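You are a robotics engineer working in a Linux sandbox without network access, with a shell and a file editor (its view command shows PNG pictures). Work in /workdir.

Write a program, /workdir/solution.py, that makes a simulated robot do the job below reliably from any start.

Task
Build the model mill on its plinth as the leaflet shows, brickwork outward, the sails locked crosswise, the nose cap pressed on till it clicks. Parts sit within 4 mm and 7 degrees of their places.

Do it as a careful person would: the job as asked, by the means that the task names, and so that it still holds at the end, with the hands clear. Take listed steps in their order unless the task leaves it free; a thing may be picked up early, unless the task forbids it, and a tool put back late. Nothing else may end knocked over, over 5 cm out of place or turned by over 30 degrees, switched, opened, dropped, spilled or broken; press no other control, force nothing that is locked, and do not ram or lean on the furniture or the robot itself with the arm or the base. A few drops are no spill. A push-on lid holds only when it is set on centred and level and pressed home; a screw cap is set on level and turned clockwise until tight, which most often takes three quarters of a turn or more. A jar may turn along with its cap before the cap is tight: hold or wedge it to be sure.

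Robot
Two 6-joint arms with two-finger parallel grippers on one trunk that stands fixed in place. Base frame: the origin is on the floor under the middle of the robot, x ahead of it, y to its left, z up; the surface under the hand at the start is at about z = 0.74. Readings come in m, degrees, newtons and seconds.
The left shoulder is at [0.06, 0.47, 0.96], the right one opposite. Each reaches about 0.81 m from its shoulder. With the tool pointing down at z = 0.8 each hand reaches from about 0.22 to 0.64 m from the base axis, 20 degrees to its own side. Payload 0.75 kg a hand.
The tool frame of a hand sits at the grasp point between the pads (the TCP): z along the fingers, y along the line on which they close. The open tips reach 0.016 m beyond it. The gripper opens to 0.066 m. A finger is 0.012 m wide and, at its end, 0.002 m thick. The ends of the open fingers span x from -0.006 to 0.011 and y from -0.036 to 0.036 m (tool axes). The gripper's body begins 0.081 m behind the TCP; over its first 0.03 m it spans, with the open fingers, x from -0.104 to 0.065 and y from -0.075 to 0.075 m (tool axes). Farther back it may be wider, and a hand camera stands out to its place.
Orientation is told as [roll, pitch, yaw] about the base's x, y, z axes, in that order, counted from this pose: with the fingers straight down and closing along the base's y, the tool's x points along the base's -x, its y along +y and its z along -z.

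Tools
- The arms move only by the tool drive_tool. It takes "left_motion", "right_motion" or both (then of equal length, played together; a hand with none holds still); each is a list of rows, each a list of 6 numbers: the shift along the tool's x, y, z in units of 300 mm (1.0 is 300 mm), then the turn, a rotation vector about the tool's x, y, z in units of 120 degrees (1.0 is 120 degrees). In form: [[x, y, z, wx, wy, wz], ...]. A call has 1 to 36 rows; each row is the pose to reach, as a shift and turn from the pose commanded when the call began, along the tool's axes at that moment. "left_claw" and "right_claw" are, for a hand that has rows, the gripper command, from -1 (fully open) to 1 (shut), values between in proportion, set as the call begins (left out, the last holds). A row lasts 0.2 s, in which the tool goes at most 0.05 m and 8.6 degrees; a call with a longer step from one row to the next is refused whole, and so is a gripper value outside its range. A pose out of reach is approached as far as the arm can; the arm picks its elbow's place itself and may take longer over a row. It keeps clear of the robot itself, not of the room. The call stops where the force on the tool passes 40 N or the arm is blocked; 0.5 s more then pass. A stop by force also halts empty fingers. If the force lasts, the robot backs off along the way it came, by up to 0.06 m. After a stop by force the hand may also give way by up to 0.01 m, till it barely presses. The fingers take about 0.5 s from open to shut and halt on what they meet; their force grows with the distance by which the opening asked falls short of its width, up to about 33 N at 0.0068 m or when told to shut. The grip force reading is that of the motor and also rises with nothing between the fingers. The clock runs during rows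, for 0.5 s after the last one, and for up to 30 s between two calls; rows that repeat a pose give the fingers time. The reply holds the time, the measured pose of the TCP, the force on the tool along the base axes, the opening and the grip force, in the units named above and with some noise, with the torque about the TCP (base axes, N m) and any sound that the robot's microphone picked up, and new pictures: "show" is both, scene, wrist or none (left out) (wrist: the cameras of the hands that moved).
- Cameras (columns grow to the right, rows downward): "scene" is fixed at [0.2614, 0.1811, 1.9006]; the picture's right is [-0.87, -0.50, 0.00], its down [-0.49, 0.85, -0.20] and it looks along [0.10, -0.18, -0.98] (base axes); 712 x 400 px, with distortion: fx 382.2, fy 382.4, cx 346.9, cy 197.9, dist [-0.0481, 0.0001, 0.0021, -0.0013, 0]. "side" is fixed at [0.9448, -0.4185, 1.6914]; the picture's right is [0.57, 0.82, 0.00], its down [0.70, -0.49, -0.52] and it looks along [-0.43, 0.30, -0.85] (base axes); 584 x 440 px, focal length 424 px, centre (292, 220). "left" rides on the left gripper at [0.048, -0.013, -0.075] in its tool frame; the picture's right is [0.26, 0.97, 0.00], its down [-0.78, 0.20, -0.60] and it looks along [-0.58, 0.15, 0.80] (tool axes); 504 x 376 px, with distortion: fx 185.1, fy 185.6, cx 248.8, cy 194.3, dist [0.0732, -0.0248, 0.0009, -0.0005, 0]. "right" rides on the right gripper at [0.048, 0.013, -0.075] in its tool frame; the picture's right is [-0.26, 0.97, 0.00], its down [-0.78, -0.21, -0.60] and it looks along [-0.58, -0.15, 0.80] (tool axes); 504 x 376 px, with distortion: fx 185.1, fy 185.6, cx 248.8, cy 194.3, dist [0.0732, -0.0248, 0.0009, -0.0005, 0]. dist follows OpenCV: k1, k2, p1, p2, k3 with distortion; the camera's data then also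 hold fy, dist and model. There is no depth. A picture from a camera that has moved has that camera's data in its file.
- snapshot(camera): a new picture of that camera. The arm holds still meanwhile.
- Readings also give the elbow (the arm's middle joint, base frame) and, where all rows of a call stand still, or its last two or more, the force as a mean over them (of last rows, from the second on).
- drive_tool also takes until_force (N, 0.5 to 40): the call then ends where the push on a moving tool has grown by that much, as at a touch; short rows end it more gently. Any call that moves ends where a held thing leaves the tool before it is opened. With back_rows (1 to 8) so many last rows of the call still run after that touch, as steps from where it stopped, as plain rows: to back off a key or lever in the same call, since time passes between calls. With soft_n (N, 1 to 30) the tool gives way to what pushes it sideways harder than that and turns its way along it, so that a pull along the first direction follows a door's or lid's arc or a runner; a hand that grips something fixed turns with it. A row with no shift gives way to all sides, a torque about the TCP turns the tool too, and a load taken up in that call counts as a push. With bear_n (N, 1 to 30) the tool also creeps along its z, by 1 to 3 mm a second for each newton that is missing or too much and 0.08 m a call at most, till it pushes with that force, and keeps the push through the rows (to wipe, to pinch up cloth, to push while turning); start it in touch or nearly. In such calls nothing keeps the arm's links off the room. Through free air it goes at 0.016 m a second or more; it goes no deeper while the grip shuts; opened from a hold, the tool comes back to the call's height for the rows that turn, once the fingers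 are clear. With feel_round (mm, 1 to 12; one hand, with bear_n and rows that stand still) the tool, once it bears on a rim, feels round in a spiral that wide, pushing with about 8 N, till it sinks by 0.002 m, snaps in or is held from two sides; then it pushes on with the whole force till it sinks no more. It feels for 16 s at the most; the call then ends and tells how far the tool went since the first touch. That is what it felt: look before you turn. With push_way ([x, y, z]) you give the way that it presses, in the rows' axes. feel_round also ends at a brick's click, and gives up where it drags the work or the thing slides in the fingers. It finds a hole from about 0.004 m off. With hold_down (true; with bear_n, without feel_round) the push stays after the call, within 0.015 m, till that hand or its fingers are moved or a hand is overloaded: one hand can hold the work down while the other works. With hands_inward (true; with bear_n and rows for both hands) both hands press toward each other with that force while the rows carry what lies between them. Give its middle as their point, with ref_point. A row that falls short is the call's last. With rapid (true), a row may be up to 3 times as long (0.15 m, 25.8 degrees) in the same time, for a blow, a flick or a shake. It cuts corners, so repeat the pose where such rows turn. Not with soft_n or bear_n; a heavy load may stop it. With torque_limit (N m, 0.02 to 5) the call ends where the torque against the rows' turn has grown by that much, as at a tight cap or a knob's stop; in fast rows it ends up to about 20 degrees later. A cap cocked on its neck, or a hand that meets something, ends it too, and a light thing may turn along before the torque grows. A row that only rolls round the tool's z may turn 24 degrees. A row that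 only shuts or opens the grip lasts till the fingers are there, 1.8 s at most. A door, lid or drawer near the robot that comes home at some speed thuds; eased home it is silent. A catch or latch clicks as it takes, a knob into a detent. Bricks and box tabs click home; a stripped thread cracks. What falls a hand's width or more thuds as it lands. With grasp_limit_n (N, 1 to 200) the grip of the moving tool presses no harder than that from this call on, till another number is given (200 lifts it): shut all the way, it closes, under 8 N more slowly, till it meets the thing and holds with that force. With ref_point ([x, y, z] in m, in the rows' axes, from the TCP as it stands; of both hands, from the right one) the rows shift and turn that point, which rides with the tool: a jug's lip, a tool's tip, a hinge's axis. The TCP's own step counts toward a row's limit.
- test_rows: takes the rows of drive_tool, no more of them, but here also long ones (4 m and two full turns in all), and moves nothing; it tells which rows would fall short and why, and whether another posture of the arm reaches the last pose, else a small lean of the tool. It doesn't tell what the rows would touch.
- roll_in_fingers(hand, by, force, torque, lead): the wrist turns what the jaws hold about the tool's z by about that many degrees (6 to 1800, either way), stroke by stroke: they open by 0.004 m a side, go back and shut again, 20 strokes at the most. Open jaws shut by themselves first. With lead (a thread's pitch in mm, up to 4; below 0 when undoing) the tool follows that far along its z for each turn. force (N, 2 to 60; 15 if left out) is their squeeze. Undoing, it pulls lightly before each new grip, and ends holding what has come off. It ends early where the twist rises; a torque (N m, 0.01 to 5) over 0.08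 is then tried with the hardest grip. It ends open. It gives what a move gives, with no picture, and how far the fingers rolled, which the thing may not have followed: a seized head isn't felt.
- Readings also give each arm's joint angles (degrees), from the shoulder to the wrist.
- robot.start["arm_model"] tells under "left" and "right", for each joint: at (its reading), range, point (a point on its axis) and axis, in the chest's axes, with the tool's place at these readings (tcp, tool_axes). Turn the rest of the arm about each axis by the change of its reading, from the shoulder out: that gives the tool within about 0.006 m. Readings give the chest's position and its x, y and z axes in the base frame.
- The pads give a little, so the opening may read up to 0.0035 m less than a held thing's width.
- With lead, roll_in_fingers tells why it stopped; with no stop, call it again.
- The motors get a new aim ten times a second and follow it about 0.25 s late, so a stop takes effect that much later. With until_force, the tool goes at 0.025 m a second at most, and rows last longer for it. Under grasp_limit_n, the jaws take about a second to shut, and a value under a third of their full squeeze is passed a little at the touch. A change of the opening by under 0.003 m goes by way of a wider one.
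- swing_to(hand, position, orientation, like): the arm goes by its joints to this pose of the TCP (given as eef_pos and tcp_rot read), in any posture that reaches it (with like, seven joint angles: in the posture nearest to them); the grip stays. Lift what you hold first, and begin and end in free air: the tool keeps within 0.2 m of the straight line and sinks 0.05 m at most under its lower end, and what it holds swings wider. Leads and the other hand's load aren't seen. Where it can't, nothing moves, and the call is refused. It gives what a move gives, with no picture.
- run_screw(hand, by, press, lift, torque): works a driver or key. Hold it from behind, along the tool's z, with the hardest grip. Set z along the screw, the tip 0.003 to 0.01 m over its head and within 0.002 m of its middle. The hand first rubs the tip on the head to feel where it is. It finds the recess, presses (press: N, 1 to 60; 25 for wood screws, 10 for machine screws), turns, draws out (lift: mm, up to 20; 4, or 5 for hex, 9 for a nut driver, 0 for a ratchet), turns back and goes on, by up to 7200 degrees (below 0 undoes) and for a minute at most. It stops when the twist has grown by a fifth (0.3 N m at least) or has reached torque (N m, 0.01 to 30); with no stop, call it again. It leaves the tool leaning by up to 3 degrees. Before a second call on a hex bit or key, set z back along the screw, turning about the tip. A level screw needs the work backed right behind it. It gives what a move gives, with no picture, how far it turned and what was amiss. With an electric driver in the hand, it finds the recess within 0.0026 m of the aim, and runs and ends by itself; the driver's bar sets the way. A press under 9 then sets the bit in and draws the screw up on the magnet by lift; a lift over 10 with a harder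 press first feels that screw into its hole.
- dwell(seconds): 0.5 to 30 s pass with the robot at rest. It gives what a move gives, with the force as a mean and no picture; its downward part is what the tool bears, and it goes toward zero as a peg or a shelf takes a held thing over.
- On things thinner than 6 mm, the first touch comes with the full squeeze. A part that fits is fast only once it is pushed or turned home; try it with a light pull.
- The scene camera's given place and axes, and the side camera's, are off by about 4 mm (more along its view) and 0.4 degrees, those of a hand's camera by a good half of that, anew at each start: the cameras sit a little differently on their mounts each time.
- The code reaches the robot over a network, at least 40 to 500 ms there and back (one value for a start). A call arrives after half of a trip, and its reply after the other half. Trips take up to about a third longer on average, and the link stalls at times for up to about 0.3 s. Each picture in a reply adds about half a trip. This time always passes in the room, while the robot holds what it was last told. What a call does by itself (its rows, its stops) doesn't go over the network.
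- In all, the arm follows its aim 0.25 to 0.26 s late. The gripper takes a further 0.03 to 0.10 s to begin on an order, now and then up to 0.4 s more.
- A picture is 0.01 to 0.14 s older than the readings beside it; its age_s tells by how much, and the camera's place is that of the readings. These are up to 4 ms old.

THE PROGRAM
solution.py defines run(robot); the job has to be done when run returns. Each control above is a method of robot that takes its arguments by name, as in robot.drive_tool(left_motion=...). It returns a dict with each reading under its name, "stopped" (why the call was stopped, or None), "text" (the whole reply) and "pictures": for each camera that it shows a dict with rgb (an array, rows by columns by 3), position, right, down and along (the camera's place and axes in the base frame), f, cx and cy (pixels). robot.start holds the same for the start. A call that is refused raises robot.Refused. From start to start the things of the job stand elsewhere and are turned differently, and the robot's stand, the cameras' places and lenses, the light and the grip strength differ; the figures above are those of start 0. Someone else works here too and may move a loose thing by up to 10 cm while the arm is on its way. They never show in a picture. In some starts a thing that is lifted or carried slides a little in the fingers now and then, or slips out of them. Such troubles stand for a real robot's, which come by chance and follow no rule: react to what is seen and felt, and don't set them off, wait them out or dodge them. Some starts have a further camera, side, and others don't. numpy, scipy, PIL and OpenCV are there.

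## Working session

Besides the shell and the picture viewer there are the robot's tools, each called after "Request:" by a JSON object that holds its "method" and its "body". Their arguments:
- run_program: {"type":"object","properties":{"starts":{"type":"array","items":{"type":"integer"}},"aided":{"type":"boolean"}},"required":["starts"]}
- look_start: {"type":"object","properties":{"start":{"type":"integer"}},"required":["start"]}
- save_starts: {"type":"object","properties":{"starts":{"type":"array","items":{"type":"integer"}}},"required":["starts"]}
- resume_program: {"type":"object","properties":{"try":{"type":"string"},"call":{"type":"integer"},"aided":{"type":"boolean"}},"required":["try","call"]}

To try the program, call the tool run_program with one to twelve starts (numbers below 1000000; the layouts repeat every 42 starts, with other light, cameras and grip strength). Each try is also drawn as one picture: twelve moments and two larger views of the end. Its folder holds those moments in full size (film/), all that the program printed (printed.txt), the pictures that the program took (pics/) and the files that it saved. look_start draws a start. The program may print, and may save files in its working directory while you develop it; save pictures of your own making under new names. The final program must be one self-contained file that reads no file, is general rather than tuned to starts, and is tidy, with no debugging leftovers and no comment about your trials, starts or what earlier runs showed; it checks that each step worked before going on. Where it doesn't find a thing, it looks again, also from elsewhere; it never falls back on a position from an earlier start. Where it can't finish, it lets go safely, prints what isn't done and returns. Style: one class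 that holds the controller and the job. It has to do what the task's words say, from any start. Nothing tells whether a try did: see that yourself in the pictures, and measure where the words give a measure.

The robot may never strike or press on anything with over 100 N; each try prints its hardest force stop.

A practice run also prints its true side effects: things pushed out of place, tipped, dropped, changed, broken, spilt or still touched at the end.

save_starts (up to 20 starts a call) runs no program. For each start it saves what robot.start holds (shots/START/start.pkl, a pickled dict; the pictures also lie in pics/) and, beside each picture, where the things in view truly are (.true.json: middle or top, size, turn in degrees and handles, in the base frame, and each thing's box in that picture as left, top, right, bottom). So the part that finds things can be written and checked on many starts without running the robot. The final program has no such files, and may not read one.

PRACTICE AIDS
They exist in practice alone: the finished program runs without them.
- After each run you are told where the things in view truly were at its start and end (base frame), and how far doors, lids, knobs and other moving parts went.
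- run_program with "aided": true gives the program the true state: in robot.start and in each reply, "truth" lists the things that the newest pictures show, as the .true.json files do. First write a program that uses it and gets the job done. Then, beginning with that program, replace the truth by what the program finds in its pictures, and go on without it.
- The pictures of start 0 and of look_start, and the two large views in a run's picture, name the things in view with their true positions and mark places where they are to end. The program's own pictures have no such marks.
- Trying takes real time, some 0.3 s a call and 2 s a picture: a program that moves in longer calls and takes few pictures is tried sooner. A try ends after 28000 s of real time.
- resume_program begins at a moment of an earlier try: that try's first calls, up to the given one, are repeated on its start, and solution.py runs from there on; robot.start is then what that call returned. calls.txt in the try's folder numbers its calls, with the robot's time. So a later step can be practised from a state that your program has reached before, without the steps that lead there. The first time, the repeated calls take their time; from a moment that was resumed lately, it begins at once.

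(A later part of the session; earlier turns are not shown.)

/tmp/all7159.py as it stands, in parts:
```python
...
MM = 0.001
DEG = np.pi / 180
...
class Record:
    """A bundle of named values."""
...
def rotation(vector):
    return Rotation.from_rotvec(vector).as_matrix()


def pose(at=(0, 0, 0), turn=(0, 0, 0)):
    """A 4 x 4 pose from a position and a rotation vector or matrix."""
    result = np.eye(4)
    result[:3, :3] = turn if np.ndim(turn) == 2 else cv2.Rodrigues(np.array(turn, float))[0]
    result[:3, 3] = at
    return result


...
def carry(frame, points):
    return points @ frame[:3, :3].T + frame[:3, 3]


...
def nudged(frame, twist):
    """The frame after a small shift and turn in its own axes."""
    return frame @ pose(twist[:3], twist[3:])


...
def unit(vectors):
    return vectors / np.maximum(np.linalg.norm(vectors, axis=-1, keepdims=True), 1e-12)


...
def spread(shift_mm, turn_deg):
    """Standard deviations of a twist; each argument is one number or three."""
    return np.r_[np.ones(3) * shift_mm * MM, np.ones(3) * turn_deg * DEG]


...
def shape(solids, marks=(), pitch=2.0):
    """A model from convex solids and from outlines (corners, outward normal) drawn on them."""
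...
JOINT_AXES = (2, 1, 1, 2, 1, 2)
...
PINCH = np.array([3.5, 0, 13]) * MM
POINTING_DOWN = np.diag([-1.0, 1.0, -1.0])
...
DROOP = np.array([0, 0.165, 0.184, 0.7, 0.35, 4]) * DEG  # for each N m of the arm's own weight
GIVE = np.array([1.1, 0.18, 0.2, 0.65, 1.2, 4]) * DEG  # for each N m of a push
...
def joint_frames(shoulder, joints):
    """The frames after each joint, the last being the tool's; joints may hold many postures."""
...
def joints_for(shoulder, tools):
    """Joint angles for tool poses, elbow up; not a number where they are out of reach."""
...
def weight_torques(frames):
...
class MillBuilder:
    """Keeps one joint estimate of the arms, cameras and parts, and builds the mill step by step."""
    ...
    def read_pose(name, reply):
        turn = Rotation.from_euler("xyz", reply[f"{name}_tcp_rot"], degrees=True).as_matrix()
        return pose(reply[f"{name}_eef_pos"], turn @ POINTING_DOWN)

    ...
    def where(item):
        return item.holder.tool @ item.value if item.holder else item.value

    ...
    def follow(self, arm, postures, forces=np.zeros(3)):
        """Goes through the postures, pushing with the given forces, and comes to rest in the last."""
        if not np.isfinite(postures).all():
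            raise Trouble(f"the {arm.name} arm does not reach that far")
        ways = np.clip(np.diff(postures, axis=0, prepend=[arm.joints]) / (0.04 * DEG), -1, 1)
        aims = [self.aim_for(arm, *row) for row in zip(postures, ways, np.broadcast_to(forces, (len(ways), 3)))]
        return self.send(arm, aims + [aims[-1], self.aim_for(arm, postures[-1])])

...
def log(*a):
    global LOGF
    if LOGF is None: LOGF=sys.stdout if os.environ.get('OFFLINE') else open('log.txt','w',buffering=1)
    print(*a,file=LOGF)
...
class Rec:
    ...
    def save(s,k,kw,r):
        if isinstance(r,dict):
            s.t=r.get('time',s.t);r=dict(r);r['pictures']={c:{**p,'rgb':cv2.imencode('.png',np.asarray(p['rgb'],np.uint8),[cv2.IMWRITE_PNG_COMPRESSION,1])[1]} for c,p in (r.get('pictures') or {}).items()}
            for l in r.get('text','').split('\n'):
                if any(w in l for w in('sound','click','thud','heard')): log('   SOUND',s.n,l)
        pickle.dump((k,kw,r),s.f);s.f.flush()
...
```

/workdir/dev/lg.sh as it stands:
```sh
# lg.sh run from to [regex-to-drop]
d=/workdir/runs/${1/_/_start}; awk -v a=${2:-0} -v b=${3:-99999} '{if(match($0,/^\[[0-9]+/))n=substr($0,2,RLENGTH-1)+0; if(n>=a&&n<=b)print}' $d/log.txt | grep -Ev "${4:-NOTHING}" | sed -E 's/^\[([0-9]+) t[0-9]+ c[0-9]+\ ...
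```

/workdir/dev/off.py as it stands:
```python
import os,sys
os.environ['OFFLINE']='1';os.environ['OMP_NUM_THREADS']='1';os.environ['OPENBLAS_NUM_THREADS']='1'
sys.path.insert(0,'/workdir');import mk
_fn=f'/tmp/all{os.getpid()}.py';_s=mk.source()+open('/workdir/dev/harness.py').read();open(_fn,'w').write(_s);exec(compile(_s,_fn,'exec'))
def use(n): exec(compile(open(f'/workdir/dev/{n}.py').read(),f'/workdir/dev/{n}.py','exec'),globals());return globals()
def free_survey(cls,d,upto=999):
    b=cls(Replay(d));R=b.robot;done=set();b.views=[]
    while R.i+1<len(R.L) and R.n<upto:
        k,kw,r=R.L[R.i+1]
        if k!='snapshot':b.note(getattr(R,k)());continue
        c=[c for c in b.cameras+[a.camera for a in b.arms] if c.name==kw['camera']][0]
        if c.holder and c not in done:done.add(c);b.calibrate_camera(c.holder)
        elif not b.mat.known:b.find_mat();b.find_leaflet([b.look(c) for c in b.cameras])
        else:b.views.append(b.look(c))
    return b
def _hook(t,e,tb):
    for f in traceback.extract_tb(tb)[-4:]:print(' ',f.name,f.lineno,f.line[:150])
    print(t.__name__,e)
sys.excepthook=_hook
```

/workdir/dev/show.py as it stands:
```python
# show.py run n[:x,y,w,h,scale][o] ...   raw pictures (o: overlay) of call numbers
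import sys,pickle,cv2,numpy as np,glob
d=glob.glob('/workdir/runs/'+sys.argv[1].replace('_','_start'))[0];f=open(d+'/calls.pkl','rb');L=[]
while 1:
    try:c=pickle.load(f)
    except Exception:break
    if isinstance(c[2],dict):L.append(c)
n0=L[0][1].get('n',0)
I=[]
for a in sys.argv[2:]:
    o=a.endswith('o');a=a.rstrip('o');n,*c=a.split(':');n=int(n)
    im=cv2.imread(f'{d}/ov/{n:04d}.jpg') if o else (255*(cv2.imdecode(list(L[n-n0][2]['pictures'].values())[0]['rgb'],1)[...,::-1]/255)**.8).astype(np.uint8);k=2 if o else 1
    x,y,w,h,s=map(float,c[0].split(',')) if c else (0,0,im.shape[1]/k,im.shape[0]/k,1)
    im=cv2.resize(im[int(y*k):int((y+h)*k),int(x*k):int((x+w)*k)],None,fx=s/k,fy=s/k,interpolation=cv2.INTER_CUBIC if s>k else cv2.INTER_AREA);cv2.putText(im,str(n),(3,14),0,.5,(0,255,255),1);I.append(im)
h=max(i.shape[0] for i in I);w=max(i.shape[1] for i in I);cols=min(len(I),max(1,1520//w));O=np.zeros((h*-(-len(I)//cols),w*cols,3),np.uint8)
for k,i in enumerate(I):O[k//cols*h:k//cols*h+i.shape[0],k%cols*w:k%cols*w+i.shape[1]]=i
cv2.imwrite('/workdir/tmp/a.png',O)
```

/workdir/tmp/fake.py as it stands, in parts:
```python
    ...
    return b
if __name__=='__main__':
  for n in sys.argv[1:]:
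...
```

```bash
cd /workdir/dev; cat > rubsim.py <<'E'
from off import *
KP=np.array([46,290,250,82,42,12.]);B=np.array([5.76,20,18.5,6.8,6.3,1.2]);ARM=np.array([.02,.395,.383,.01,.01,.005])
POST=np.array([[35.5,62.5,38.3,41.2,57,111],[-50,36.3,82.3,34.2,46.8,111.7],[55.5,48.8,58.6,-29.8,57.7,-109.4],[65.8,58.9,45.5,-48.9,61.2,-96.3],[47.1,50.5,49.1,-1.2,82.8,44.2],[39.2,51.9,52.6,26,59.5,115.2],[55,30,85,0,65,0]])*DEG
MASS=((1,.79,(.01,0,.2)),(2,.32,(0,0,.1)),(3,.41,(0,0,-.05)),(4,.12,(0,0,.047)),(5,.6,(-.015,0,-.085)))
def jac(F,p,n=6):
    J=np.zeros((6,6))
    for j in range(n):a=F[j][:3,JOINT_AXES[j]];J[:3,j]=np.cross(a,p-F[j][:3,3]);J[3:,j]=a
    return J
def setup(q,below=.028):
    F=joint_frames(0,q);M=np.diag(ARM)
    for l,m,c in MASS:J=jac(F,carry(F[l],np.array(c)),l+1)[:3];M=M+m*J.T@J
    p=carry(F[-1],PINCH)-Z*below;t=weight_torques(F)
    return Record(q=q,M=M,J=jac(F,p),Jt=jac(F,F[-1][:3,3]),band=np.array([.25,.22+.077*abs(t[1]),.48,.15,.15,.3])*DEG,out=unit(p*[1,1,0]))
S=[setup(q) for q in POST]
def rows_of(s,shifts,forces,x0,free=np.ones(6),relax=True):
    """as follow(): joint aims relative to the nominal posture; shifts in mm from the slot's mouth"""
    P=np.linalg.solve(s.J,np.c_[shifts*MM,0*shifts].T).T
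    q0=np.linalg.solve(s.J,np.r_[x0*MM,0,0,0])
    W=np.clip(np.diff(P,axis=0,prepend=[q0])/(.04*DEG),-1,1)
    A=P+W*s.band*free+GIVE*(forces@s.Jt[:3])
    return np.vstack([q0,A,A[-1],P[-1],P[-1],P[-1]])
def simulate(strategy,n=60,nmax=2.7,win=(.4,.25),err=.6,mis=.12,noise=1.,seed=0,mu=(.3,.9),trace=False,S=S):
    r=np.random.default_rng(seed);C=[];idx=np.repeat(np.arange(len(S)),n);N=len(idx)
    for i in idx:C.append(strategy(S[i],r))
    C=np.array(C);J=np.array([S[i].J[:3] for i in idx]);dt=.004
    Jti=np.linalg.inv(np.array([S[i].Jt for i in idx]))
    nz=r.normal(size=C.shape)*spread(.5,.2)*noise;nz[:,0]=0;nz[:,-2:]=nz[:,-3:-2]
    q=C[:,0].copy();C=C+np.einsum('nij,ntj->nti',Jti,nz)+r.normal(0,.05*DEG,(N,1,6))
    fr=np.array([S[i].band for i in idx])*KP*np.exp(r.normal(0,mis,(N,6)))*dt
    M=np.array([S[i].M for i in idx]);Ai=np.linalg.inv(M+dt*np.diag(B));hole=r.normal(0,err*MM,(N,2));mu=r.uniform(*mu,N)
    w=np.where(r.random((N,1))<.5,win,win[::-1])*MM
    v=0*q;lam=0*q;ft=np.zeros((N,3));caught=np.zeros(N,bool);dwell=np.zeros(N);ever=caught.copy();lat=np.zeros(N);T=[];touch=0
    AJ=Ai@np.swapaxes(J,1,2);D=np.einsum('nij,nji->ni',J,AJ).max(1)
    for k in range(int((C.shape[1]-1)*.2/dt)):
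        u=(int(k*dt/.1)+1)/2;i=min(int(u),C.shape[1]-2);aim=C[:,i]+(u-i)*(C[:,i+1]-C[:,i])
        x=np.einsum('nij,nj->ni',J,q);d=x[:,:2]-hole;pen=-x[:,2]
        inside=(np.abs(d)<w).all(1)&(pen>0);dwell=(dwell+dt)*inside;caught=(caught|(dwell>.014))&(pen>0);ever|=caught
        F=np.zeros((N,3));F[:,2]=np.clip(3000*pen,0,nmax+100*np.maximum(pen,0))*~caught
        F[:,:2]=-3000*(d-np.clip(d,-w,w))*caught[:,None];cap=mu*np.linalg.norm(F,axis=1)*dt;mask=np.where(caught[:,None],Z,1-Z)
        ft*=mask
        v=np.einsum('nij,nj->ni',Ai,np.einsum('nij,nj->ni',M,v)+dt*KP*(aim-q)+lam)+np.einsum('nij,nj->ni',AJ,F*dt+ft)
        for _ in range(2):
            new=(ft-np.einsum('nij,nj->ni',J,v)/D[:,None])*mask;new*=np.minimum(1,cap/(np.linalg.norm(new,axis=1)+1e-12))[:,None];v+=np.einsum('nij,nj->ni',AJ,new-ft);ft=new
            for j in range(6):
                new=np.clip(lam[:,j]-v[:,j]/Ai[:,j,j],-fr[:,j],fr[:,j]);v+=Ai[:,:,j]*(new-lam[:,j])[:,None];lam[:,j]=new
        lat=np.maximum(lat,np.linalg.norm(F[:,:2]+ft[:,:2]/dt,axis=1));touch+=(pen>0)
        if trace:T.append(np.c_[d,x[:,2]]/MM)
    ok=caught&(pen>1.2*MM)
    s=f'ok {ok.mean():.2f} caught {caught.mean():.2f} ever {ever.mean():.2f} by post {ok.reshape(len(S),-1).mean(1)} touch {np.mean(touch)/k:.2f} lat {np.median(lat):.1f} miss {np.median(np.linalg.norm(d[~caught],axis=1))/MM:.1f} depth {np.median(pen[caught])/MM:.1f} dent {np.percentile(pen[~caught],80)/MM:.1f} rows {C.shape[1]-3}'
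    return (s,np.array(T)) if trace else s
def start(r,at=np.zeros(3)): return at+Z*2.8+r.normal(0,[.45,.45,.7])
def A(n=24,rate=1,r0=.8,r1=2.2,f=.8,d=3.5):
    def go(s,r):
        u=np.linspace(0,1,n)[:,None];c=rotation(np.outer(np.arange(n)*rate+r.uniform(0,6),Z))[:,:,0];sh=c*(r0+(r1-r0)*u)-Z*d;sh[0,2]+=2.5
        return rows_of(s,sh,c*f*u,start(r))
    return go
if __name__=='__main__':
    t=time.time()
    print(simulate(A()),time.time()-t);print(simulate(A(),nmax=30));print(simulate(A(),noise=0));print(simulate(A(),mis=.25))
E
python3 rubsim.py
```

```text
ok 0.00 caught 0.00 ever 0.00 by post [0. 0. 0. 0. 0. 0. 0.] touch 0.00 lat 0.0 miss 0.9 depth nan dent -2.2 rows 26 0.8838529586791992
ok 0.00 caught 0.00 ever 0.00 by post [0. 0. 0. 0. 0. 0. 0.] touch 0.00 lat 0.0 miss 0.9 depth nan dent -2.2 rows 26
ok 0.00 caught 0.00 ever 0.00 by post [0. 0. 0. 0. 0. 0. 0.] touch 0.00 lat 0.0 miss 0.9 depth nan dent -2.2 rows 26
ok 0.00 caught 0.00 ever 0.00 by post [0. 0. 0. 0. 0. 0. 0.] touch 0.00 lat 0.0 miss 0.9 depth nan dent -2.2 rows 26
numpy/_core/fromnumeric.py:3860: RuntimeWarning: Mean of empty slice.
  return _methods._mean(a, axis=axis, dtype=dtype,
numpy/_core/_methods.py:144: RuntimeWarning: invalid value encountered in scalar divide
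  ret = ret.dtype.type(ret / rcount)
```

```bash
cd /workdir/dev; sed -i 's/^        lat=np.maximum/        q=q+v*dt;lat=np.maximum/' rubsim.py; python3 rubsim.py
```

```text
ok 0.48 caught 0.52 ever 0.55 by post [0.6  0.43 0.53 0.52 0.4  0.52 0.37] touch 0.93 lat 2.4 miss 2.7 depth 3.4 dent 1.4 rows 26 0.6135542392730713
ok 0.49 caught 0.52 ever 0.55 by post [0.58 0.47 0.52 0.57 0.35 0.53 0.38] touch 0.93 lat 2.8 miss 2.8 depth 3.5 dent 1.1 rows 26
ok 0.46 caught 0.47 ever 0.48 by post [0.68 0.37 0.43 0.55 0.4  0.57 0.25] touch 0.95 lat 2.1 miss 2.3 depth 3.2 dent 0.8 rows 26
ok 0.38 caught 0.42 ever 0.50 by post [0.35 0.47 0.35 0.47 0.32 0.28 0.4 ] touch 0.85 lat 2.2 miss 3.7 depth 3.5 dent 1.6 rows 26
```

```bash
cd /workdir/dev; cat > ../tmp/ro.py <<'E'
import sys;sys.path.insert(0,'/workdir/dev')
from rubsim import *
import warnings;warnings.simplefilter('ignore')
def R(n=24,rate=1.57,s0=-1.5,s1=1.5,d0=.5,d1=3.5,a=2,f0=.1,f1=.8):
    def go(s,r):
        u=np.linspace(0,1,n)[:,None];c=np.cross(Z,s.out)*np.sin(np.arange(n)*rate+.5)[:,None];c[-1]=0
        return rows_of(s,c*a+s.out*(s0+(s1-s0)*u)-Z*(d0+(d1-d0)*u),c*(f0+(f1-f0)*u),start(r,s.out*s0))
    return go
def ev(name,st):
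    print(name)
    for k in (dict(),dict(mis=.25,err=1.)):print('   ',simulate(st,win=(.45,.4),**k))
if __name__=='__main__':
  for e in sys.argv[1:]:ev(e,eval(e))
E
python3 ../tmp/ro.py 'A()' 'A(n=34)' 'A(n=34,rate=1.6)' 'A(n=34,rate=2.2,r0=1.5,r1=3.5,f=1)' 'R()' 'R(n=34)' 'R(n=34,rate=2.2)' 'R(n=34,rate=1)' 'R(n=34,s0=-2.5,s1=2,d0=1.5)' 'R(n=34,s0=2,s1=-4,d0=1.5)'
```

```text
A()
    ok 0.57 caught 0.61 ever 0.64 by post [0.62 0.57 0.65 0.6  0.5  0.57 0.48] touch 0.94 lat 2.4 miss 2.6 depth 3.4 dent 1.5 rows 26
    ok 0.34 caught 0.38 ever 0.47 by post [0.35 0.38 0.35 0.43 0.2  0.35 0.3 ] touch 0.85 lat 2.2 miss 3.5 depth 3.4 dent 1.6 rows 26
A(n=34)
    ok 0.62 caught 0.65 ever 0.69 by post [0.67 0.48 0.63 0.77 0.65 0.65 0.52] touch 0.95 lat 2.6 miss 2.7 depth 3.5 dent 1.2 rows 36
    ok 0.40 caught 0.44 ever 0.53 by post [0.35 0.38 0.33 0.47 0.45 0.52 0.33] touch 0.87 lat 2.3 miss 3.5 depth 3.7 dent 1.5 rows 36
A(n=34,rate=1.6)
    ok 0.61 caught 0.62 ever 0.71 by post [0.47 0.55 0.58 0.62 0.73 0.8  0.52] touch 0.94 lat 2.9 miss 2.9 depth 3.5 dent 1.1 rows 36
    ok 0.40 caught 0.44 ever 0.54 by post [0.27 0.4  0.33 0.45 0.47 0.57 0.33] touch 0.86 lat 2.3 miss 3.6 depth 3.5 dent 1.6 rows 36
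A(n=34,rate=2.2,r0=1.5,r1=3.5,f=1)
    ok 0.48 caught 0.51 ever 0.82 by post [0.28 0.68 0.47 0.28 0.53 0.37 0.73] touch 0.89 lat 4.8 miss 4.6 depth 3.4 dent 1.3 rows 36
    ok 0.38 caught 0.42 ever 0.66 by post [0.18 0.53 0.38 0.28 0.37 0.4  0.53] touch 0.82 lat 3.7 miss 5.1 depth 3.4 dent 1.4 rows 36
R()
    ok 0.34 caught 0.34 ever 0.43 by post [0.18 0.47 0.4  0.2  0.37 0.2  0.55] touch 0.80 lat 1.9 miss 3.3 depth 3.8 dent 1.9 rows 26
    ok 0.18 caught 0.19 ever 0.28 by post [0.1  0.2  0.2  0.08 0.25 0.17 0.25] touch 0.69 lat 1.8 miss 3.7 depth 3.8 dent 2.2 rows 26
R(n=34)
    ok 0.35 caught 0.36 ever 0.46 by post [0.25 0.57 0.38 0.4  0.15 0.35 0.37] touch 0.75 lat 1.9 miss 3.6 depth 4.1 dent 1.7 rows 36
    ok 0.21 caught 0.22 ever 0.33 by post [0.15 0.33 0.2  0.15 0.12 0.27 0.28] touch 0.66 lat 1.8 miss 3.7 depth 3.9 dent 1.9 rows 36
R(n=34,rate=2.2)
    ok 0.33 caught 0.36 ever 0.51 by post [0.35 0.53 0.42 0.28 0.17 0.27 0.32] touch 0.73 lat 1.9 miss 3.5 depth 3.5 dent 1.4 rows 36
    ok 0.19 caught 0.21 ever 0.35 by post [0.18 0.32 0.22 0.12 0.08 0.23 0.2 ] touch 0.63 lat 1.8 miss 3.6 depth 3.6 dent 1.6 rows 36
R(n=34,rate=1)
    ok 0.30 caught 0.31 ever 0.44 by post [0.25 0.38 0.4  0.18 0.17 0.37 0.35] touch 0.75 lat 1.8 miss 3.6 depth 4.1 dent 1.3 rows 36
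    ok 0.18 caught 0.20 ever 0.31 by post [0.1  0.22 0.22 0.12 0.13 0.22 0.25] touch 0.67 lat 1.7 miss 3.8 depth 4.0 dent 1.7 rows 36
R(n=34,s0=-2.5,s1=2,d0=1.5)
    ok 0.37 caught 0.38 ever 0.47 by post [0.3  0.4  0.4  0.37 0.42 0.32 0.37] touch 0.84 lat 2.0 miss 3.8 depth 3.9 dent 2.1 rows 36
    ok 0.25 caught 0.25 ever 0.33 by post [0.23 0.28 0.2  0.27 0.28 0.18 0.27] touch 0.73 lat 1.9 miss 4.1 depth 4.3 dent 2.2 rows 36
R(n=34,s0=2,s1=-4,d0=1.5)
    ok 0.31 caught 0.37 ever 0.47 by post [0.27 0.43 0.27 0.18 0.3  0.32 0.42] touch 0.87 lat 2.2 miss 3.4 depth 2.4 dent 1.5 rows 36
    ok 0.21 caught 0.27 ever 0.35 by post [0.15 0.27 0.25 0.13 0.2  0.18 0.32] touch 0.80 lat 2.0 miss 3.6 depth 2.3 dent 1.8 rows 36
```

```bash
cd /workdir/dev; python3 - <<'E'
s=open('rubsim.py').read()
s=s.replace("    return (s,np.array(T)) if trace else s","    simulate.last=ok.mean(),np.mean(lat),np.mean(np.maximum(pen[~caught],0))*1e3\n    return (s,np.array(T)) if trace else s")
open('rubsim.py','w').write(s)
E
cat > ../tmp/ro2.py <<'E'
import sys;sys.path.insert(0,'/workdir/dev')
from rubsim import *
import warnings;warnings.simplefilter('ignore')
names='s0 s1 ar0 ar1 wr fr at0 at1 wt ft0 ft1 d0 d1 N0 N1 sh el end'.split()
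m0=np.array([-.5,-.5,.8,2,1,.5,.8,2,1.3,.2,.8,2.5,3,.3,.3,1,1,1.]);sd0=np.array([.7,.7,.5,.7,.4,.5,.7,.8,.4,.3,.3,1,1,.5,.5,.12,.15,1])
def G(p,n=34):
    s0,s1,ar0,ar1,wr,fr,at0,at1,wt,ft0,ft1,d0,d1,N0,N1,sh,el,end=p
    u=np.linspace(0,1,n)[:,None];k=np.arange(n)[:,None];L=lambda a,b:a+(b-a)*u
    def go(s,r):
        t=np.cross(Z,s.out)*np.sin(k*wt+r.uniform(0,6));o=s.out*np.sin(k*wr+r.uniform(0,6));t[-1]=o[-1]=0
        x=s.out*L(s0,s1)+o*L(ar0,ar1)+t*L(at0,at1)-Z*L(d0,d1);x[-1,2]-=end
        return rows_of(s,x,o*fr+t*L(ft0,ft1)-Z*L(N0,N1),start(r),np.array([1,sh,el,1,1,1]))
    return go
def val(p,seed,n=20):
    v=0
    for k in (dict(),dict(mis=.22,err=.9)):
        simulate(G(p),n=n,win=(.45,.4),seed=seed,**k);ok,lat,dent=simulate.last;v+=ok-.06*max(lat-2,0)-.15*max(dent-.8,0)
    return v/2
if __name__=='__main__':
    r=np.random.default_rng(int(sys.argv[1]));m,sd=m0,sd0
    for it in range(12):
        P=m+sd*r.normal(size=(30,len(m)));P[0]=m;V=np.array([val(p,it) for p in P]);o=np.argsort(-V)[:8];w=np.log(8.5/np.arange(1,9));w/=w.sum()
        sd=.8*sd+.2*np.sqrt(w@(P[o]-m)**2);m=w@P[o];print(it,round(V[0],2),round(V.max(),2),end='; ')
    print();print(*[f'{a}={b:.2f}' for a,b in zip(names,m)])
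    for k in (dict(),dict(mis=.25,err=1.)):print('   ',simulate(G(m),win=(.45,.4),**k))
E
(timeout 560 python3 ../tmp/ro2.py 1 > ../tmp/o1 &  timeout 560 python3 ../tmp/ro2.py 2 > ../tmp/o2; wait); cat ../tmp/o1 ../tmp/o2
```

```text
0 0.57 0.57; 1 0.48 0.5; 2 0.58 0.58; 3 0.53 0.57; 4 0.59 0.62; 5 0.56 0.59; 6 0.52 0.58; 7 0.62 0.65; 8 0.63 0.67; 9 0.61 0.67; 10 0.62 0.63; 11 0.53 0.67; 
s0=-0.69 s1=-0.84 ar0=1.96 ar1=2.40 wr=0.99 fr=0.98 at0=0.35 at1=1.37 wt=2.14 ft0=0.76 ft1=1.55 d0=2.15 d1=4.72 N0=0.38 N1=0.35 sh=1.05 el=1.16 end=-0.85
    ok 0.82 caught 0.87 ever 0.91 by post [0.75 0.87 0.87 0.72 0.87 0.85 0.8 ] touch 0.96 lat 3.9 miss 1.7 depth 4.4 dent 2.2 rows 36
    ok 0.63 caught 0.68 ever 0.76 by post [0.53 0.5  0.7  0.57 0.72 0.75 0.67] touch 0.90 lat 3.5 miss 2.4 depth 4.4 dent 2.4 rows 36
0 0.57 0.57; 1 0.51 0.51; 2 0.47 0.55; 3 0.51 0.55; 4 0.59 0.59; 5 0.49 0.54; 6 0.47 0.53; 7 0.55 0.57; 8 0.63 0.69; 9 0.6 0.62; 10 0.61 0.63; 11 0.58 0.65; 
s0=-1.27 s1=-0.83 ar0=1.76 ar1=2.00 wr=1.58 fr=1.13 at0=1.17 at1=1.99 wt=1.02 ft0=0.51 ft1=0.63 d0=1.60 d1=5.36 N0=0.15 N1=0.48 sh=0.97 el=1.11 end=-1.23
    ok 0.80 caught 0.82 ever 0.87 by post [0.58 0.82 0.85 0.72 0.88 0.88 0.83] touch 0.93 lat 3.9 miss 1.7 depth 4.8 dent 2.1 rows 36
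    ok 0.59 caught 0.62 ever 0.69 by post [0.45 0.55 0.62 0.53 0.67 0.72 0.6 ] touch 0.87 lat 3.4 miss 2.4 depth 4.7 dent 2.4 rows 36
```

```bash
cd /workdir/dev; cat > ../tmp/ro3.py <<'E'
import sys;sys.path.insert(0,'/workdir/tmp')
from ro2 import *
def Lj(n=28,s=-.8,ar=1.9,at=1.3,wr=1,wt=1.6,fr=.9,ft=.8,d0=2,d1=4.5,end=0):return G([s,s,ar,ar,wr,fr,at,at,wt,ft*.7,ft*1.3,d0,d1,0,0,1,1,end],n)
for e in sys.argv[1:]:
    print(e)
    for k in (dict(),dict(mis=.25,err=1.)):print('   ',simulate(eval(e),win=(.45,.4),**k))
E
python3 ../tmp/ro3.py 'Lj()' 'Lj(n=34)' 'Lj(n=20)' 'Lj(wr=1.6,wt=1,ft=.6)' 'Lj(ar=1.6,at=1.6,fr=.8)' 'Lj(ar=1.2,at=1.2,fr=.4,ft=.4)' 'Lj(ar=1.6,at=1.6,fr=.8,d0=2.5,d1=5.5)' 'Lj(ar=1.6,at=1.6,fr=.5,ft=.5,d0=1.5,d1=3.5)'  'Lj(ar=2,at=2,fr=.7,ft=.7,d0=2,d1=5)' | cut -c1-40,85-
```

```text
Lj()
    ok 0.75 caught 0.77 ever 0.81 by pos 0.93 lat 2.9 miss 1.9 depth 4.3 dent 2.1 rows 30
    ok 0.55 caught 0.57 ever 0.67 by pos 0.85 lat 2.6 miss 2.3 depth 4.2 dent 2.6 rows 30
Lj(n=34)
    ok 0.80 caught 0.82 ever 0.86 by pos 0.94 lat 3.1 miss 1.9 depth 4.5 dent 2.0 rows 36
    ok 0.58 caught 0.61 ever 0.69 by pos 0.86 lat 2.7 miss 2.4 depth 4.4 dent 2.7 rows 36
Lj(n=20)
    ok 0.65 caught 0.68 ever 0.71 by pos 0.92 lat 2.6 miss 1.8 depth 4.3 dent 1.9 rows 22
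    ok 0.46 caught 0.49 ever 0.55 by pos 0.85 lat 2.4 miss 2.2 depth 4.2 dent 2.3 rows 22
Lj(wr=1.6,wt=1,ft=.6)
    ok 0.75 caught 0.77 ever 0.83 by pos 0.91 lat 3.3 miss 1.9 depth 4.3 dent 2.2 rows 30
    ok 0.52 caught 0.54 ever 0.65 by pos 0.83 lat 2.7 miss 2.2 depth 4.5 dent 2.6 rows 30
Lj(ar=1.6,at=1.6,fr=.8)
    ok 0.72 caught 0.73 ever 0.79 by pos 0.93 lat 2.6 miss 1.8 depth 4.4 dent 2.0 rows 30
    ok 0.55 caught 0.56 ever 0.65 by pos 0.85 lat 2.5 miss 2.4 depth 4.2 dent 2.3 rows 30
Lj(ar=1.2,at=1.2,fr=.4,ft=.4)
    ok 0.65 caught 0.66 ever 0.73 by pos 0.93 lat 2.2 miss 1.6 depth 4.4 dent 1.9 rows 30
    ok 0.41 caught 0.42 ever 0.52 by pos 0.85 lat 2.1 miss 2.0 depth 4.2 dent 2.5 rows 30
Lj(ar=1.6,at=1.6,fr=.8,d0=2.5,d1=5.5)
    ok 0.72 caught 0.73 ever 0.76 by pos 0.95 lat 2.7 miss 1.8 depth 5.4 dent 2.5 rows 30
    ok 0.53 caught 0.55 ever 0.59 by pos 0.89 lat 2.5 miss 2.4 depth 5.2 dent 3.3 rows 30
Lj(ar=1.6,at=1.6,fr=.5,ft=.5,d0=1.5,d1=3
    ok 0.69 caught 0.73 ever 0.83 by pos 0.90 lat 2.5 miss 1.7 depth 3.4 dent 1.5 rows 30
    ok 0.46 caught 0.50 ever 0.65 by pos 0.79 lat 2.3 miss 2.1 depth 3.3 dent 1.8 rows 30
Lj(ar=2,at=2,fr=.7,ft=.7,d0=2,d1=5)
    ok 0.75 caught 0.77 ever 0.80 by pos 0.94 lat 2.9 miss 1.8 depth 4.9 dent 2.5 rows 30
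    ok 0.54 caught 0.56 ever 0.64 by pos 0.86 lat 2.6 miss 2.3 depth 4.7 dent 3.0 rows 30
```

```bash
cd /workdir/dev; cat > ../tmp/fr1.py <<'E'
import sys,glob;sys.path.insert(0,'/workdir/dev')
from off import *
D=[]
for ri,d in enumerate(sorted(sum([glob.glob(f'/workdir/runs/{r}_start*') for r in sys.argv[1:]],[]))):
    f=open(d+'/calls.pkl','rb');cmd={};prev={};n=-1
    while 1:
        try:k,kw,r=pickle.load(f)
        except Exception:break
        if not isinstance(r,dict):continue
        n+=1
        if k=='snapshot':continue
        for h,side in(('left',1),('right',-1)):
            sh=np.array([.06,.47*side,.96]);q=joints_for(sh,MillBuilder.read_pose(h,r))
            if k=='swing_to' and kw['hand']==h:cmd[h]=pose(kw['position'],Rotation.from_euler('xyz',kw['orientation'],degrees=True).as_matrix()@POINTING_DOWN)
            elif h+'_motion' in kw and h in cmd:
                rows=np.array([nudged(cmd[h],np.array(x)*spread(300,120)) for x in kw[h+'_motion']]);cmd[h]=rows[-1]
                if r['stopped'] or 'out of reach' in r['text']:del cmd[h]
                elif len(rows)>2:
                    J=joints_for(sh,rows);D.append(np.r_[ri*2+(side<0),n,len(rows),r['time'],prev[h],q,J[-1],J[-2]-J[-1],weight_torques(joint_frames(sh,q)),J[-3]-J[-4] if len(J)>3 else 0*q])
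            prev[h]=q
np.save('/workdir/tmp/fr.npy',D);print(len(D))
E
python3 ../tmp/fr1.py 020 019; cat > ../tmp/fr2.py <<'E'
import sys,glob;sys.path.insert(0,'/workdir/dev')
from off import *
D=np.load('/workdir/tmp/fr.npy');D=D[np.isfinite(D).all(1)];run,n,rows,t=D[:,:4].T;q0,q,aim,lead,tau,last=(D[:,4+6*i:10+6*i] for i in range(6))
goal=aim+DROOP*tau;err=(q-goal)/DEG;trav=(goal-q0)/DEG;lead=lead/DEG
for j in range(6):
    full=np.abs(lead[:,j])>.9*[.25,.22,.48,.15,.15,.3][j]+(j==1)*.07*np.abs(tau[:,1]);s=np.sign(lead[:,j]);print('joint',j,'mean',np.median(err[:,j]).round(3))
    for name,m in (('rows3',rows==3),('rows4-8',(rows>3)&(rows<9)),('rows9+',(rows>8))):
        o=[]
        for a,b in((0,.1),(.1,.25),(.25,.6),(.6,1.5),(1.5,5),(5,300)):
            k=full&m&(np.abs(trav[:,j])>a)&(np.abs(trav[:,j])<=b)
            if k.sum()>15:e=err[k,j]*s[k];o.append(f'<{b}: {np.median(e):+.2f}±{1.48*np.median(np.abs(e-np.median(e))):.2f}({k.sum()})')
        print('  ',name,*o)
E
python3 ../tmp/fr2.py
```

```text
7854
joint 0 mean 0.012
   rows3 <0.1: -0.02±0.06(834) <0.25: -0.10±0.07(964) <0.6: -0.14±0.16(423) <1.5: -0.69±0.87(318) <5: -1.69±0.32(17)
   rows4-8 <0.1: -0.01±0.06(48) <0.25: -0.10±0.09(126) <0.6: -0.07±0.15(213) <1.5: -0.10±0.21(433) <5: -0.03±0.13(407) <300: -0.04±0.14(144)
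   rows9+ <0.1: +0.00±0.10(82) <0.25: -0.06±0.13(104) <0.6: -0.05±0.16(73) <1.5: -0.01±0.08(67) <5: -0.01±0.18(134) <300: +0.04±0.20(1094)
joint 1 mean -0.028
   rows3 <0.1: +0.03±0.10(553) <0.25: -0.06±0.15(765) <0.6: -0.15±0.19(901) <1.5: -0.27±0.42(432) <5: -0.14±0.23(183)
   rows4-8 <0.1: +0.05±0.18(59) <0.25: -0.02±0.19(109) <0.6: -0.10±0.22(358) <1.5: -0.15±0.27(450) <5: -0.06±0.19(808) <300: -0.08±0.18(339)
   rows9+ <0.1: -0.00±0.19(52) <0.25: -0.02±0.19(64) <0.6: +0.02±0.26(137) <1.5: +0.04±0.20(98) <5: +0.01±0.20(272) <300: +0.08±0.36(1157)
joint 2 mean -0.03
   rows3 <0.1: +0.13±0.24(374) <0.25: +0.09±0.27(535) <0.6: -0.06±0.32(953) <1.5: -0.21±0.47(736) <5: -0.08±0.38(275) <300: -0.02±0.30(100)
   rows4-8 <0.1: +0.18±0.23(59) <0.25: +0.14±0.22(148) <0.6: +0.04±0.24(347) <1.5: -0.03±0.32(556) <5: -0.03±0.26(523) <300: -0.05±0.29(374)
   rows9+ <0.6: +0.07±0.25(42) <1.5: +0.12±0.26(152) <5: +0.06±0.31(268) <300: +0.20±0.44(1198)
joint 3 mean 0.005
   rows3 <0.1: +0.05±0.14(557) <0.25: -0.01±0.16(802) <0.6: -0.03±0.20(752) <1.5: -0.12±0.32(467) <5: -0.07±0.27(202) <300: -0.10±0.15(28)
   rows4-8 <0.1: +0.08±0.23(117) <0.25: +0.01±0.16(266) <0.6: +0.04±0.17(472) <1.5: +0.02±0.19(326) <5: -0.01±0.17(304) <300: -0.01±0.21(251)
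   rows9+ <0.6: +0.10±0.18(55) <1.5: +0.04±0.16(85) <5: +0.07±0.13(132) <300: +0.10±0.23(1127)
joint 4 mean -0.002
   rows3 <0.1: +0.06±0.20(437) <0.25: +0.01±0.22(774) <0.6: -0.02±0.24(903) <1.5: -0.04±0.28(547) <5: +0.05±0.25(243) <300: +0.11±0.20(59)
   rows4-8 <0.1: +0.06±0.15(37) <0.25: +0.01±0.16(90) <0.6: -0.02±0.23(290) <1.5: -0.04±0.21(600) <5: -0.02±0.21(902) <300: -0.00±0.18(192)
   rows9+ <0.6: +0.03±0.26(30) <1.5: +0.09±0.22(105) <5: +0.03±0.21(262) <300: +0.08±0.21(1020)
joint 5 mean 0.002
   rows3 <0.1: +0.09±0.16(485) <0.25: -0.02±0.19(749) <0.6: -0.04±0.25(924) <1.5: -0.09±0.26(459) <5: -0.03±0.25(199) <300: +0.03±0.19(66)
   rows4-8 <0.1: +0.07±0.19(76) <0.25: -0.02±0.17(196) <0.6: +0.03±0.24(472) <1.5: -0.00±0.25(552) <5: +0.01±0.31(281) <300: -0.03±0.25(258)
   rows9+ <0.1: +0.09±0.10(21) <0.25: +0.04±0.13(19) <0.6: +0.08±0.16(62) <1.5: +0.11±0.21(184) <5: +0.10±0.20(163) <300: +0.15±0.32(1094)
```

```bash
cd /workdir/dev; cat > ../tmp/fr3.py <<'E'
exec(open('/workdir/tmp/fr2.py').read().split('for j in')[0])
mad=lambda e:1.48*np.median(np.abs(e-np.median(e)))
def rfit(A,y):
    w=np.ones(len(y))
    for _ in range(15):c=np.linalg.lstsq(A*w[:,None],y*w,rcond=None)[0];e=y-A@c;w=1/np.sqrt(1+(e/(1.5*mad(e)))**2)
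    return c,e
for j in range(6):
    full=np.abs(lead[:,j])>.9*[.25,.22,.48,.15,.15,.3][j]+(j==1)*.07*np.abs(tau[:,1]);s=np.sign(lead[:,j])
    m=full&(rows>3)&(np.abs(trav[:,j])>.3)&(np.abs(trav).max(1)<15);E=[];C=[]
    for r in np.unique(run):
        k=m&(run==r)
        if k.sum()>40:c,e=rfit(np.c_[np.ones(k.sum()),s[k]],err[k,j]);C.append(c);E+=list(e)
    C=np.array(C);print(j,'mad',round(mad(err[m,j]),3),'after per-run',round(mad(np.array(E)),3),'bias sd',C[:,0].std().round(3),'lead',C[:,1].mean().round(3),C[:,1].std().round(3))
    c,e=rfit(np.c_[np.ones(m.sum()),s[m],tau[m,j],s[m]*np.abs(tau[m,j]),s[m]*np.minimum(np.abs(last[m,j])/DEG,2)],err[m,j]);print('    global 1,s,tau,s*tau,s*speed',c.round(3).tolist(),round(mad(e),3))
E
python3 ../tmp/fr3.py
```

```text
0 mad 0.153 after per-run 0.228 bias sd 0.202 lead -0.184 0.149
    global 1,s,tau,s*tau,s*speed [0.009, -0.116, 0.0, 0.0, 0.126] 0.161
1 mad 0.226 after per-run 0.197 bias sd 0.098 lead -0.087 0.091
    global 1,s,tau,s*tau,s*speed [0.226, 0.023, -0.037, -0.014, 0.022] 0.201
2 mad 0.29 after per-run 0.274 bias sd 0.129 lead 0.001 0.078
    global 1,s,tau,s*tau,s*speed [0.123, 0.114, -0.051, -0.033, -0.009] 0.284
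3 mad 0.197 after per-run 0.189 bias sd 0.067 lead 0.013 0.029
    global 1,s,tau,s*tau,s*speed [0.003, 0.044, -0.084, -0.037, -0.044] 0.2
4 mad 0.215 after per-run 0.203 bias sd 0.057 lead -0.013 0.045
    global 1,s,tau,s*tau,s*speed [0.003, -0.05, 0.023, 0.103, 0.013] 0.213
5 mad 0.252 after per-run 0.223 bias sd 0.062 lead 0.048 0.059
    global 1,s,tau,s*tau,s*speed [0.01, 0.054, -3.62, 0.284, -0.051] 0.224
```

```bash
cd /workdir; bash dev/lg.sh 020_5 545 672 'look' | cut -c1-120 | head -36; echo;  bash dev/lg.sh 020_8 517 630 'look' | cut -c1-120 | head -30; python3 dev/show.py 020_8 622o 623o; cp tmp/a.png tmp/b.png;  python3 dev/show.py 020_5 670o 671o; python3 -c "
import cv2,numpy as np;cv2.imwrite('tmp/a.png',np.vstack([cv2.imread('tmp/a.png'),cv2.imread('tmp/b.png')]))"
```

```text
558 took gap 14.9 14.9 [2.5 -.4 -.9 .3 0 0]
558 fit light sail right [76.5 54.7 44.7 -71 95.1 -122.9]
569 lined [.2 .5 29 .1 .1 -.1]
572 saw [-1.4 5.6 26.9 -2.4 -4 -2.2] read [2.3 1.6 26.1] base [-17.4 -1.8 0 .4 .6 2.7]
580 lined [0 .6 30.3 .2 -.1 0]
583 saw [.2 4.3 27.5 1.1 -2.1 -.5] read [1.3 2.7 27.5] base [-16.5 -2.4 .3 .3 1.3 1.9]
592 lined [-.2 .7 30.3 .2 0 -.1]
595 saw [2.2 4.5 27.6 .5 -1.9 -.9] read [2.9 2.1 26.4] base [-15.5 -2.4 .7 .3 1.7 1.5]
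602 lined [.3 .8 29.6 .1 -.1 .2]
605 saw [1.5 .4 20.7 .9 -.6 .3] read [1.1 -.4 22.6] base [-18 -2.2 .1 .5 .3 1.4]
612 lined [-3.7 -1.3 15.1 .5 -1.7 19.8]
615 saw [-1.2 .5 11.6 2.4 -2.4 31.6] read [2.5 1.1 10.4] base [-15 -.6 1.4 -.2 1.2 -.5]
619 lined [-1.2 -2.6 14 1.4 -1.3 32.5]
622 saw [-1.3 .5 11.6 3.8 -2 34.8] read [3.4 2.8 9.8] base [-14.1 -.2 2.1 -.4 .4 -1.4]
627 lined [-1.8 -3.1 14.5 2.3 -1.1 35.7]
630 saw [-.8 .6 11.5 .9 -2.5 36.5] read [2.4 .9 10.4] base [-15.1 -1.1 1.3 -.3 1.4 -.5]
636 lined [-1.3 -3.3 14.8 1.2 -.9 37]
639 saw [-.9 .3 11.6 2.9 -2 37.7] read [2.3 .6 10.1] base [-14.9 -1.1 1.5 -.5 1.1 -.6]
645 lined [-.6 -2.1 14.1 1.3 -.8 38.6]
648 saw [-1.1 .1 11.6 3.3 -2.1 41] read [2.6 1.4 10.2] base [-14.7 -.9 1.8 -.4 .8 -.9]
652 lined [-.3 -3.4 14.5 1.5 -.9 40.9]
655 saw [-1 .1 11.4 2.4 -2.2 42.2] read [2.4 .2 9.9] base [-14.9 -1 1.5 -.5 1.4 -.3]
660 lined [-.9 -2 15.3 .8 -.5 39.6]
663 saw [-1.2 .2 11.3 2.9 -1.7 39.4] read [1.7 .6 10.1] base [-14.6 -1.1 1.8 -.4 .7 -.4]
668 lined [-.8 -3.2 13.8 1.4 -.8 39.9]
671 saw [-1 .2 11.3 2.9 -1.9 41.1] read [1.9 .9 10.5] base [-15.2 -1.1 1.4 -.2 .9 -.4]
671 TROUBLE the light sail does not go in add/fit/fit/pass_gate
672 STEP light sail
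672 fit light sail right [76.1 34.7 74.6 -66.4 73 -80.5]

520 inspect light sail .79 [0 0 -.1 .1 -.1 -.1] at [-56.6 1.3 203.5] up [.7 -.7 .1]
520 take left light sail cost 3.4 w 16 slant 0 at [16 0 0] dir [-.5 0 -.9]
532 took gap 15.1 15.1 [-.4 -.1 -.8 .9 -.4 -.2]
532 fit light sail left [-69.2 21.7 103.9 90.5 44.3 16.7]
546 lined [-.1 -.2 28.6 -.2 -.1 -.1]
549 saw [.1 1 23.6 -.8 .6 1] read [-.5 -1.8 24] base [-20.9 -1.7 1.5 1.5 -5.3 4.5]
552 saw [.2 1.6 23.4 -.8 1.5 1.1] read [-.4 -2.4 24] base [-20.4 -1.9 2 2.2 -5.3 5.7]
561 lined [.8 2.4 15.1 -.8 1.6 1]
564 saw [1.2 2.1 19 -1.9 1.3 1.2] read [-.2 -1.9 8.6] base [-9.7 -.7 1.3 .7 -4.5 6.6]
574 lined [-.5 -1.4 18.5 3.5 0 .1]
577 saw [-1.4 -2.1 20.2 1.2 -.3 -.2] read [-.7 -2.5 9.7] base [-9.3 -1.2 1.7 .6 -5.6 3]
582 lined [-.2 -1 19.5 2.1 .7 2.3]
585 saw [-1.2 -1.7 20 .7 .5 .8] read [-1.2 -2.9 9.8] base [-9.6 -1 2 1.4 -5.7 3.8]
589 lined [.4 -1.3 18.9 2.9 .9 2.3]
592 saw [-1.4 -1.9 20.1 1.6 .1 0] read [-.4 -1.9 10.4] base [-9.7 -.8 1.9 1 -6.1 3.1]
597 lined [.7 -1.9 19.5 2.1 1 2.8]
600 saw [-1.6 -2.7 21.2 1 .8 -.1] read [-1.7 -3.6 11.5] base [-9.6 -.7 2 2.2 -6.1 3.8]
606 lined [.4 -1.2 20 2.1 1.1 2.2]
609 saw [-1.4 -1.8 20.6 .8 1 1] read [-1.5 -2.8 11.4] base [-10 -.6 2.1 2.3 -6 4.1]
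613 lined [-.3 -1 19.3 2.7 1.6 2.9]
616 saw [-.3 -1 20.6 1 2.1 3] read [-1.9 -2.7 11.7] base [-10.4 -1 2.4 2.4 -6.9 4.8]
620 lined [1.1 -1.2 20 1.6 1.8 4]
623 saw [-1.6 -2.3 20.9 .2 .2 1] read [-.7 -3.9 10.8] base [-9.5 -.6 1.9 2.5 -5.1 3.9]
623 TROUBLE the light sail does not go in add/fit/fit/pass_gate
624 END 9 dark sail 204
```

View /workdir/tmp/a.png

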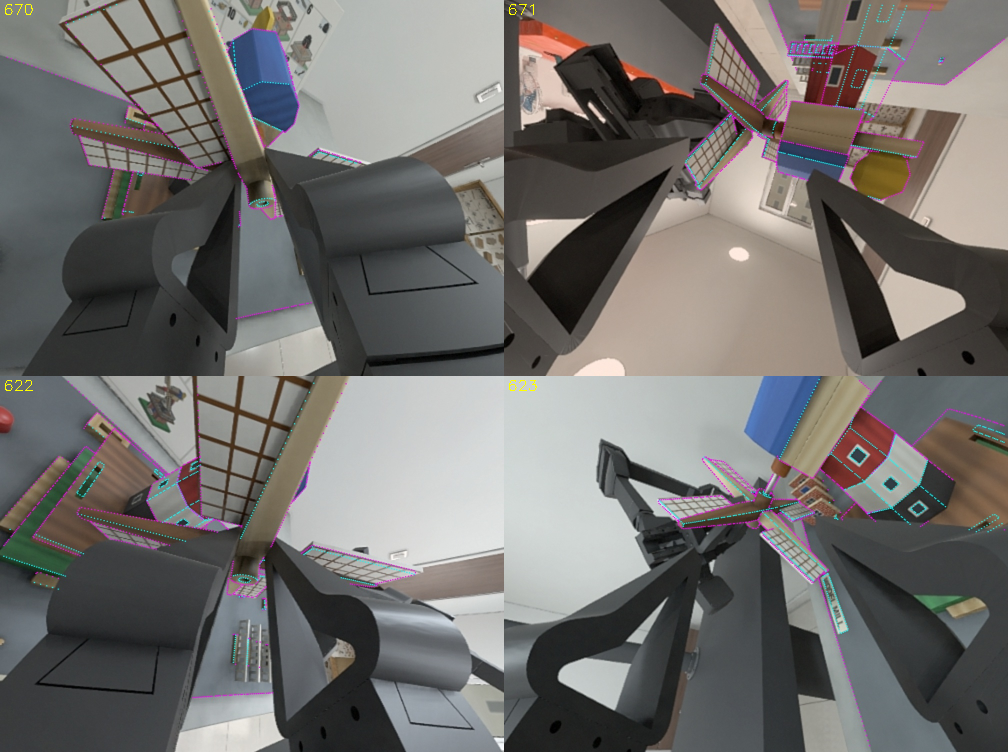

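```bash
cd /workdir; n=$(grep -n "STEP fantail" runs/020_start6/log.txt | head -1 | sed -E 's/.*\[([0-9]+) .*/\1/'); echo $n; bash dev/lg.sh 020_6 0 999 'look' | grep -A12 -m1 "take.*fantail" | cut -c1-140; grep -E "TROUBLE" runs/020_start7/log.txt; grep -m2 TROUBLE runs/020_start6/log.txt
```

```text
184
184 take right fantail cost 12.1 w 4 slant -18 at [-16.2 -.2 23.8] dir [.7 -.3 -.7]
198 took gap 4.6 17.4 
198 TROUBLE the fantail sticks in its holder add/fetch/pick_up/take/take/draw_out
198 STEP fantail
198 take right fantail cost 12.7 w 4 slant 18 at [-16.1 -.2 23.9] dir [.8 -.3 -.5]
213 took gap 3.4 17.1 
213 TROUBLE the fantail sticks in its holder add/fetch/pick_up/take/take/draw_out
213 STEP fantail
217 inspect fantail .83 [4.4 -2.7 -.7 -1.2 -1.3 2] at [134.7 -40.3 24.7] up [0 0 1]
217 take right fantail cost 13.5 w 4 slant 18 at [-16.2 -.2 23.8] dir [.7 -.3 -.7]
234 took gap 4.2 16.4 
234 TROUBLE the fantail sticks in its holder add/fetch/pick_up/take/take/draw_out
234 END 5 head 167
[229 t340 c29] TROUBLE the right window wall does not go in add/fit/fit/pass_gate/pass_gate
[414 t631 c52] TROUBLE the door wall does not sit in its place add/fit/fit
[198 t357 c32] TROUBLE the fantail sticks in its holder add/fetch/pick_up/take/take/draw_out
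[213 t384 c34] TROUBLE the fantail sticks in its holder add/fetch/pick_up/take/take/draw_out
```

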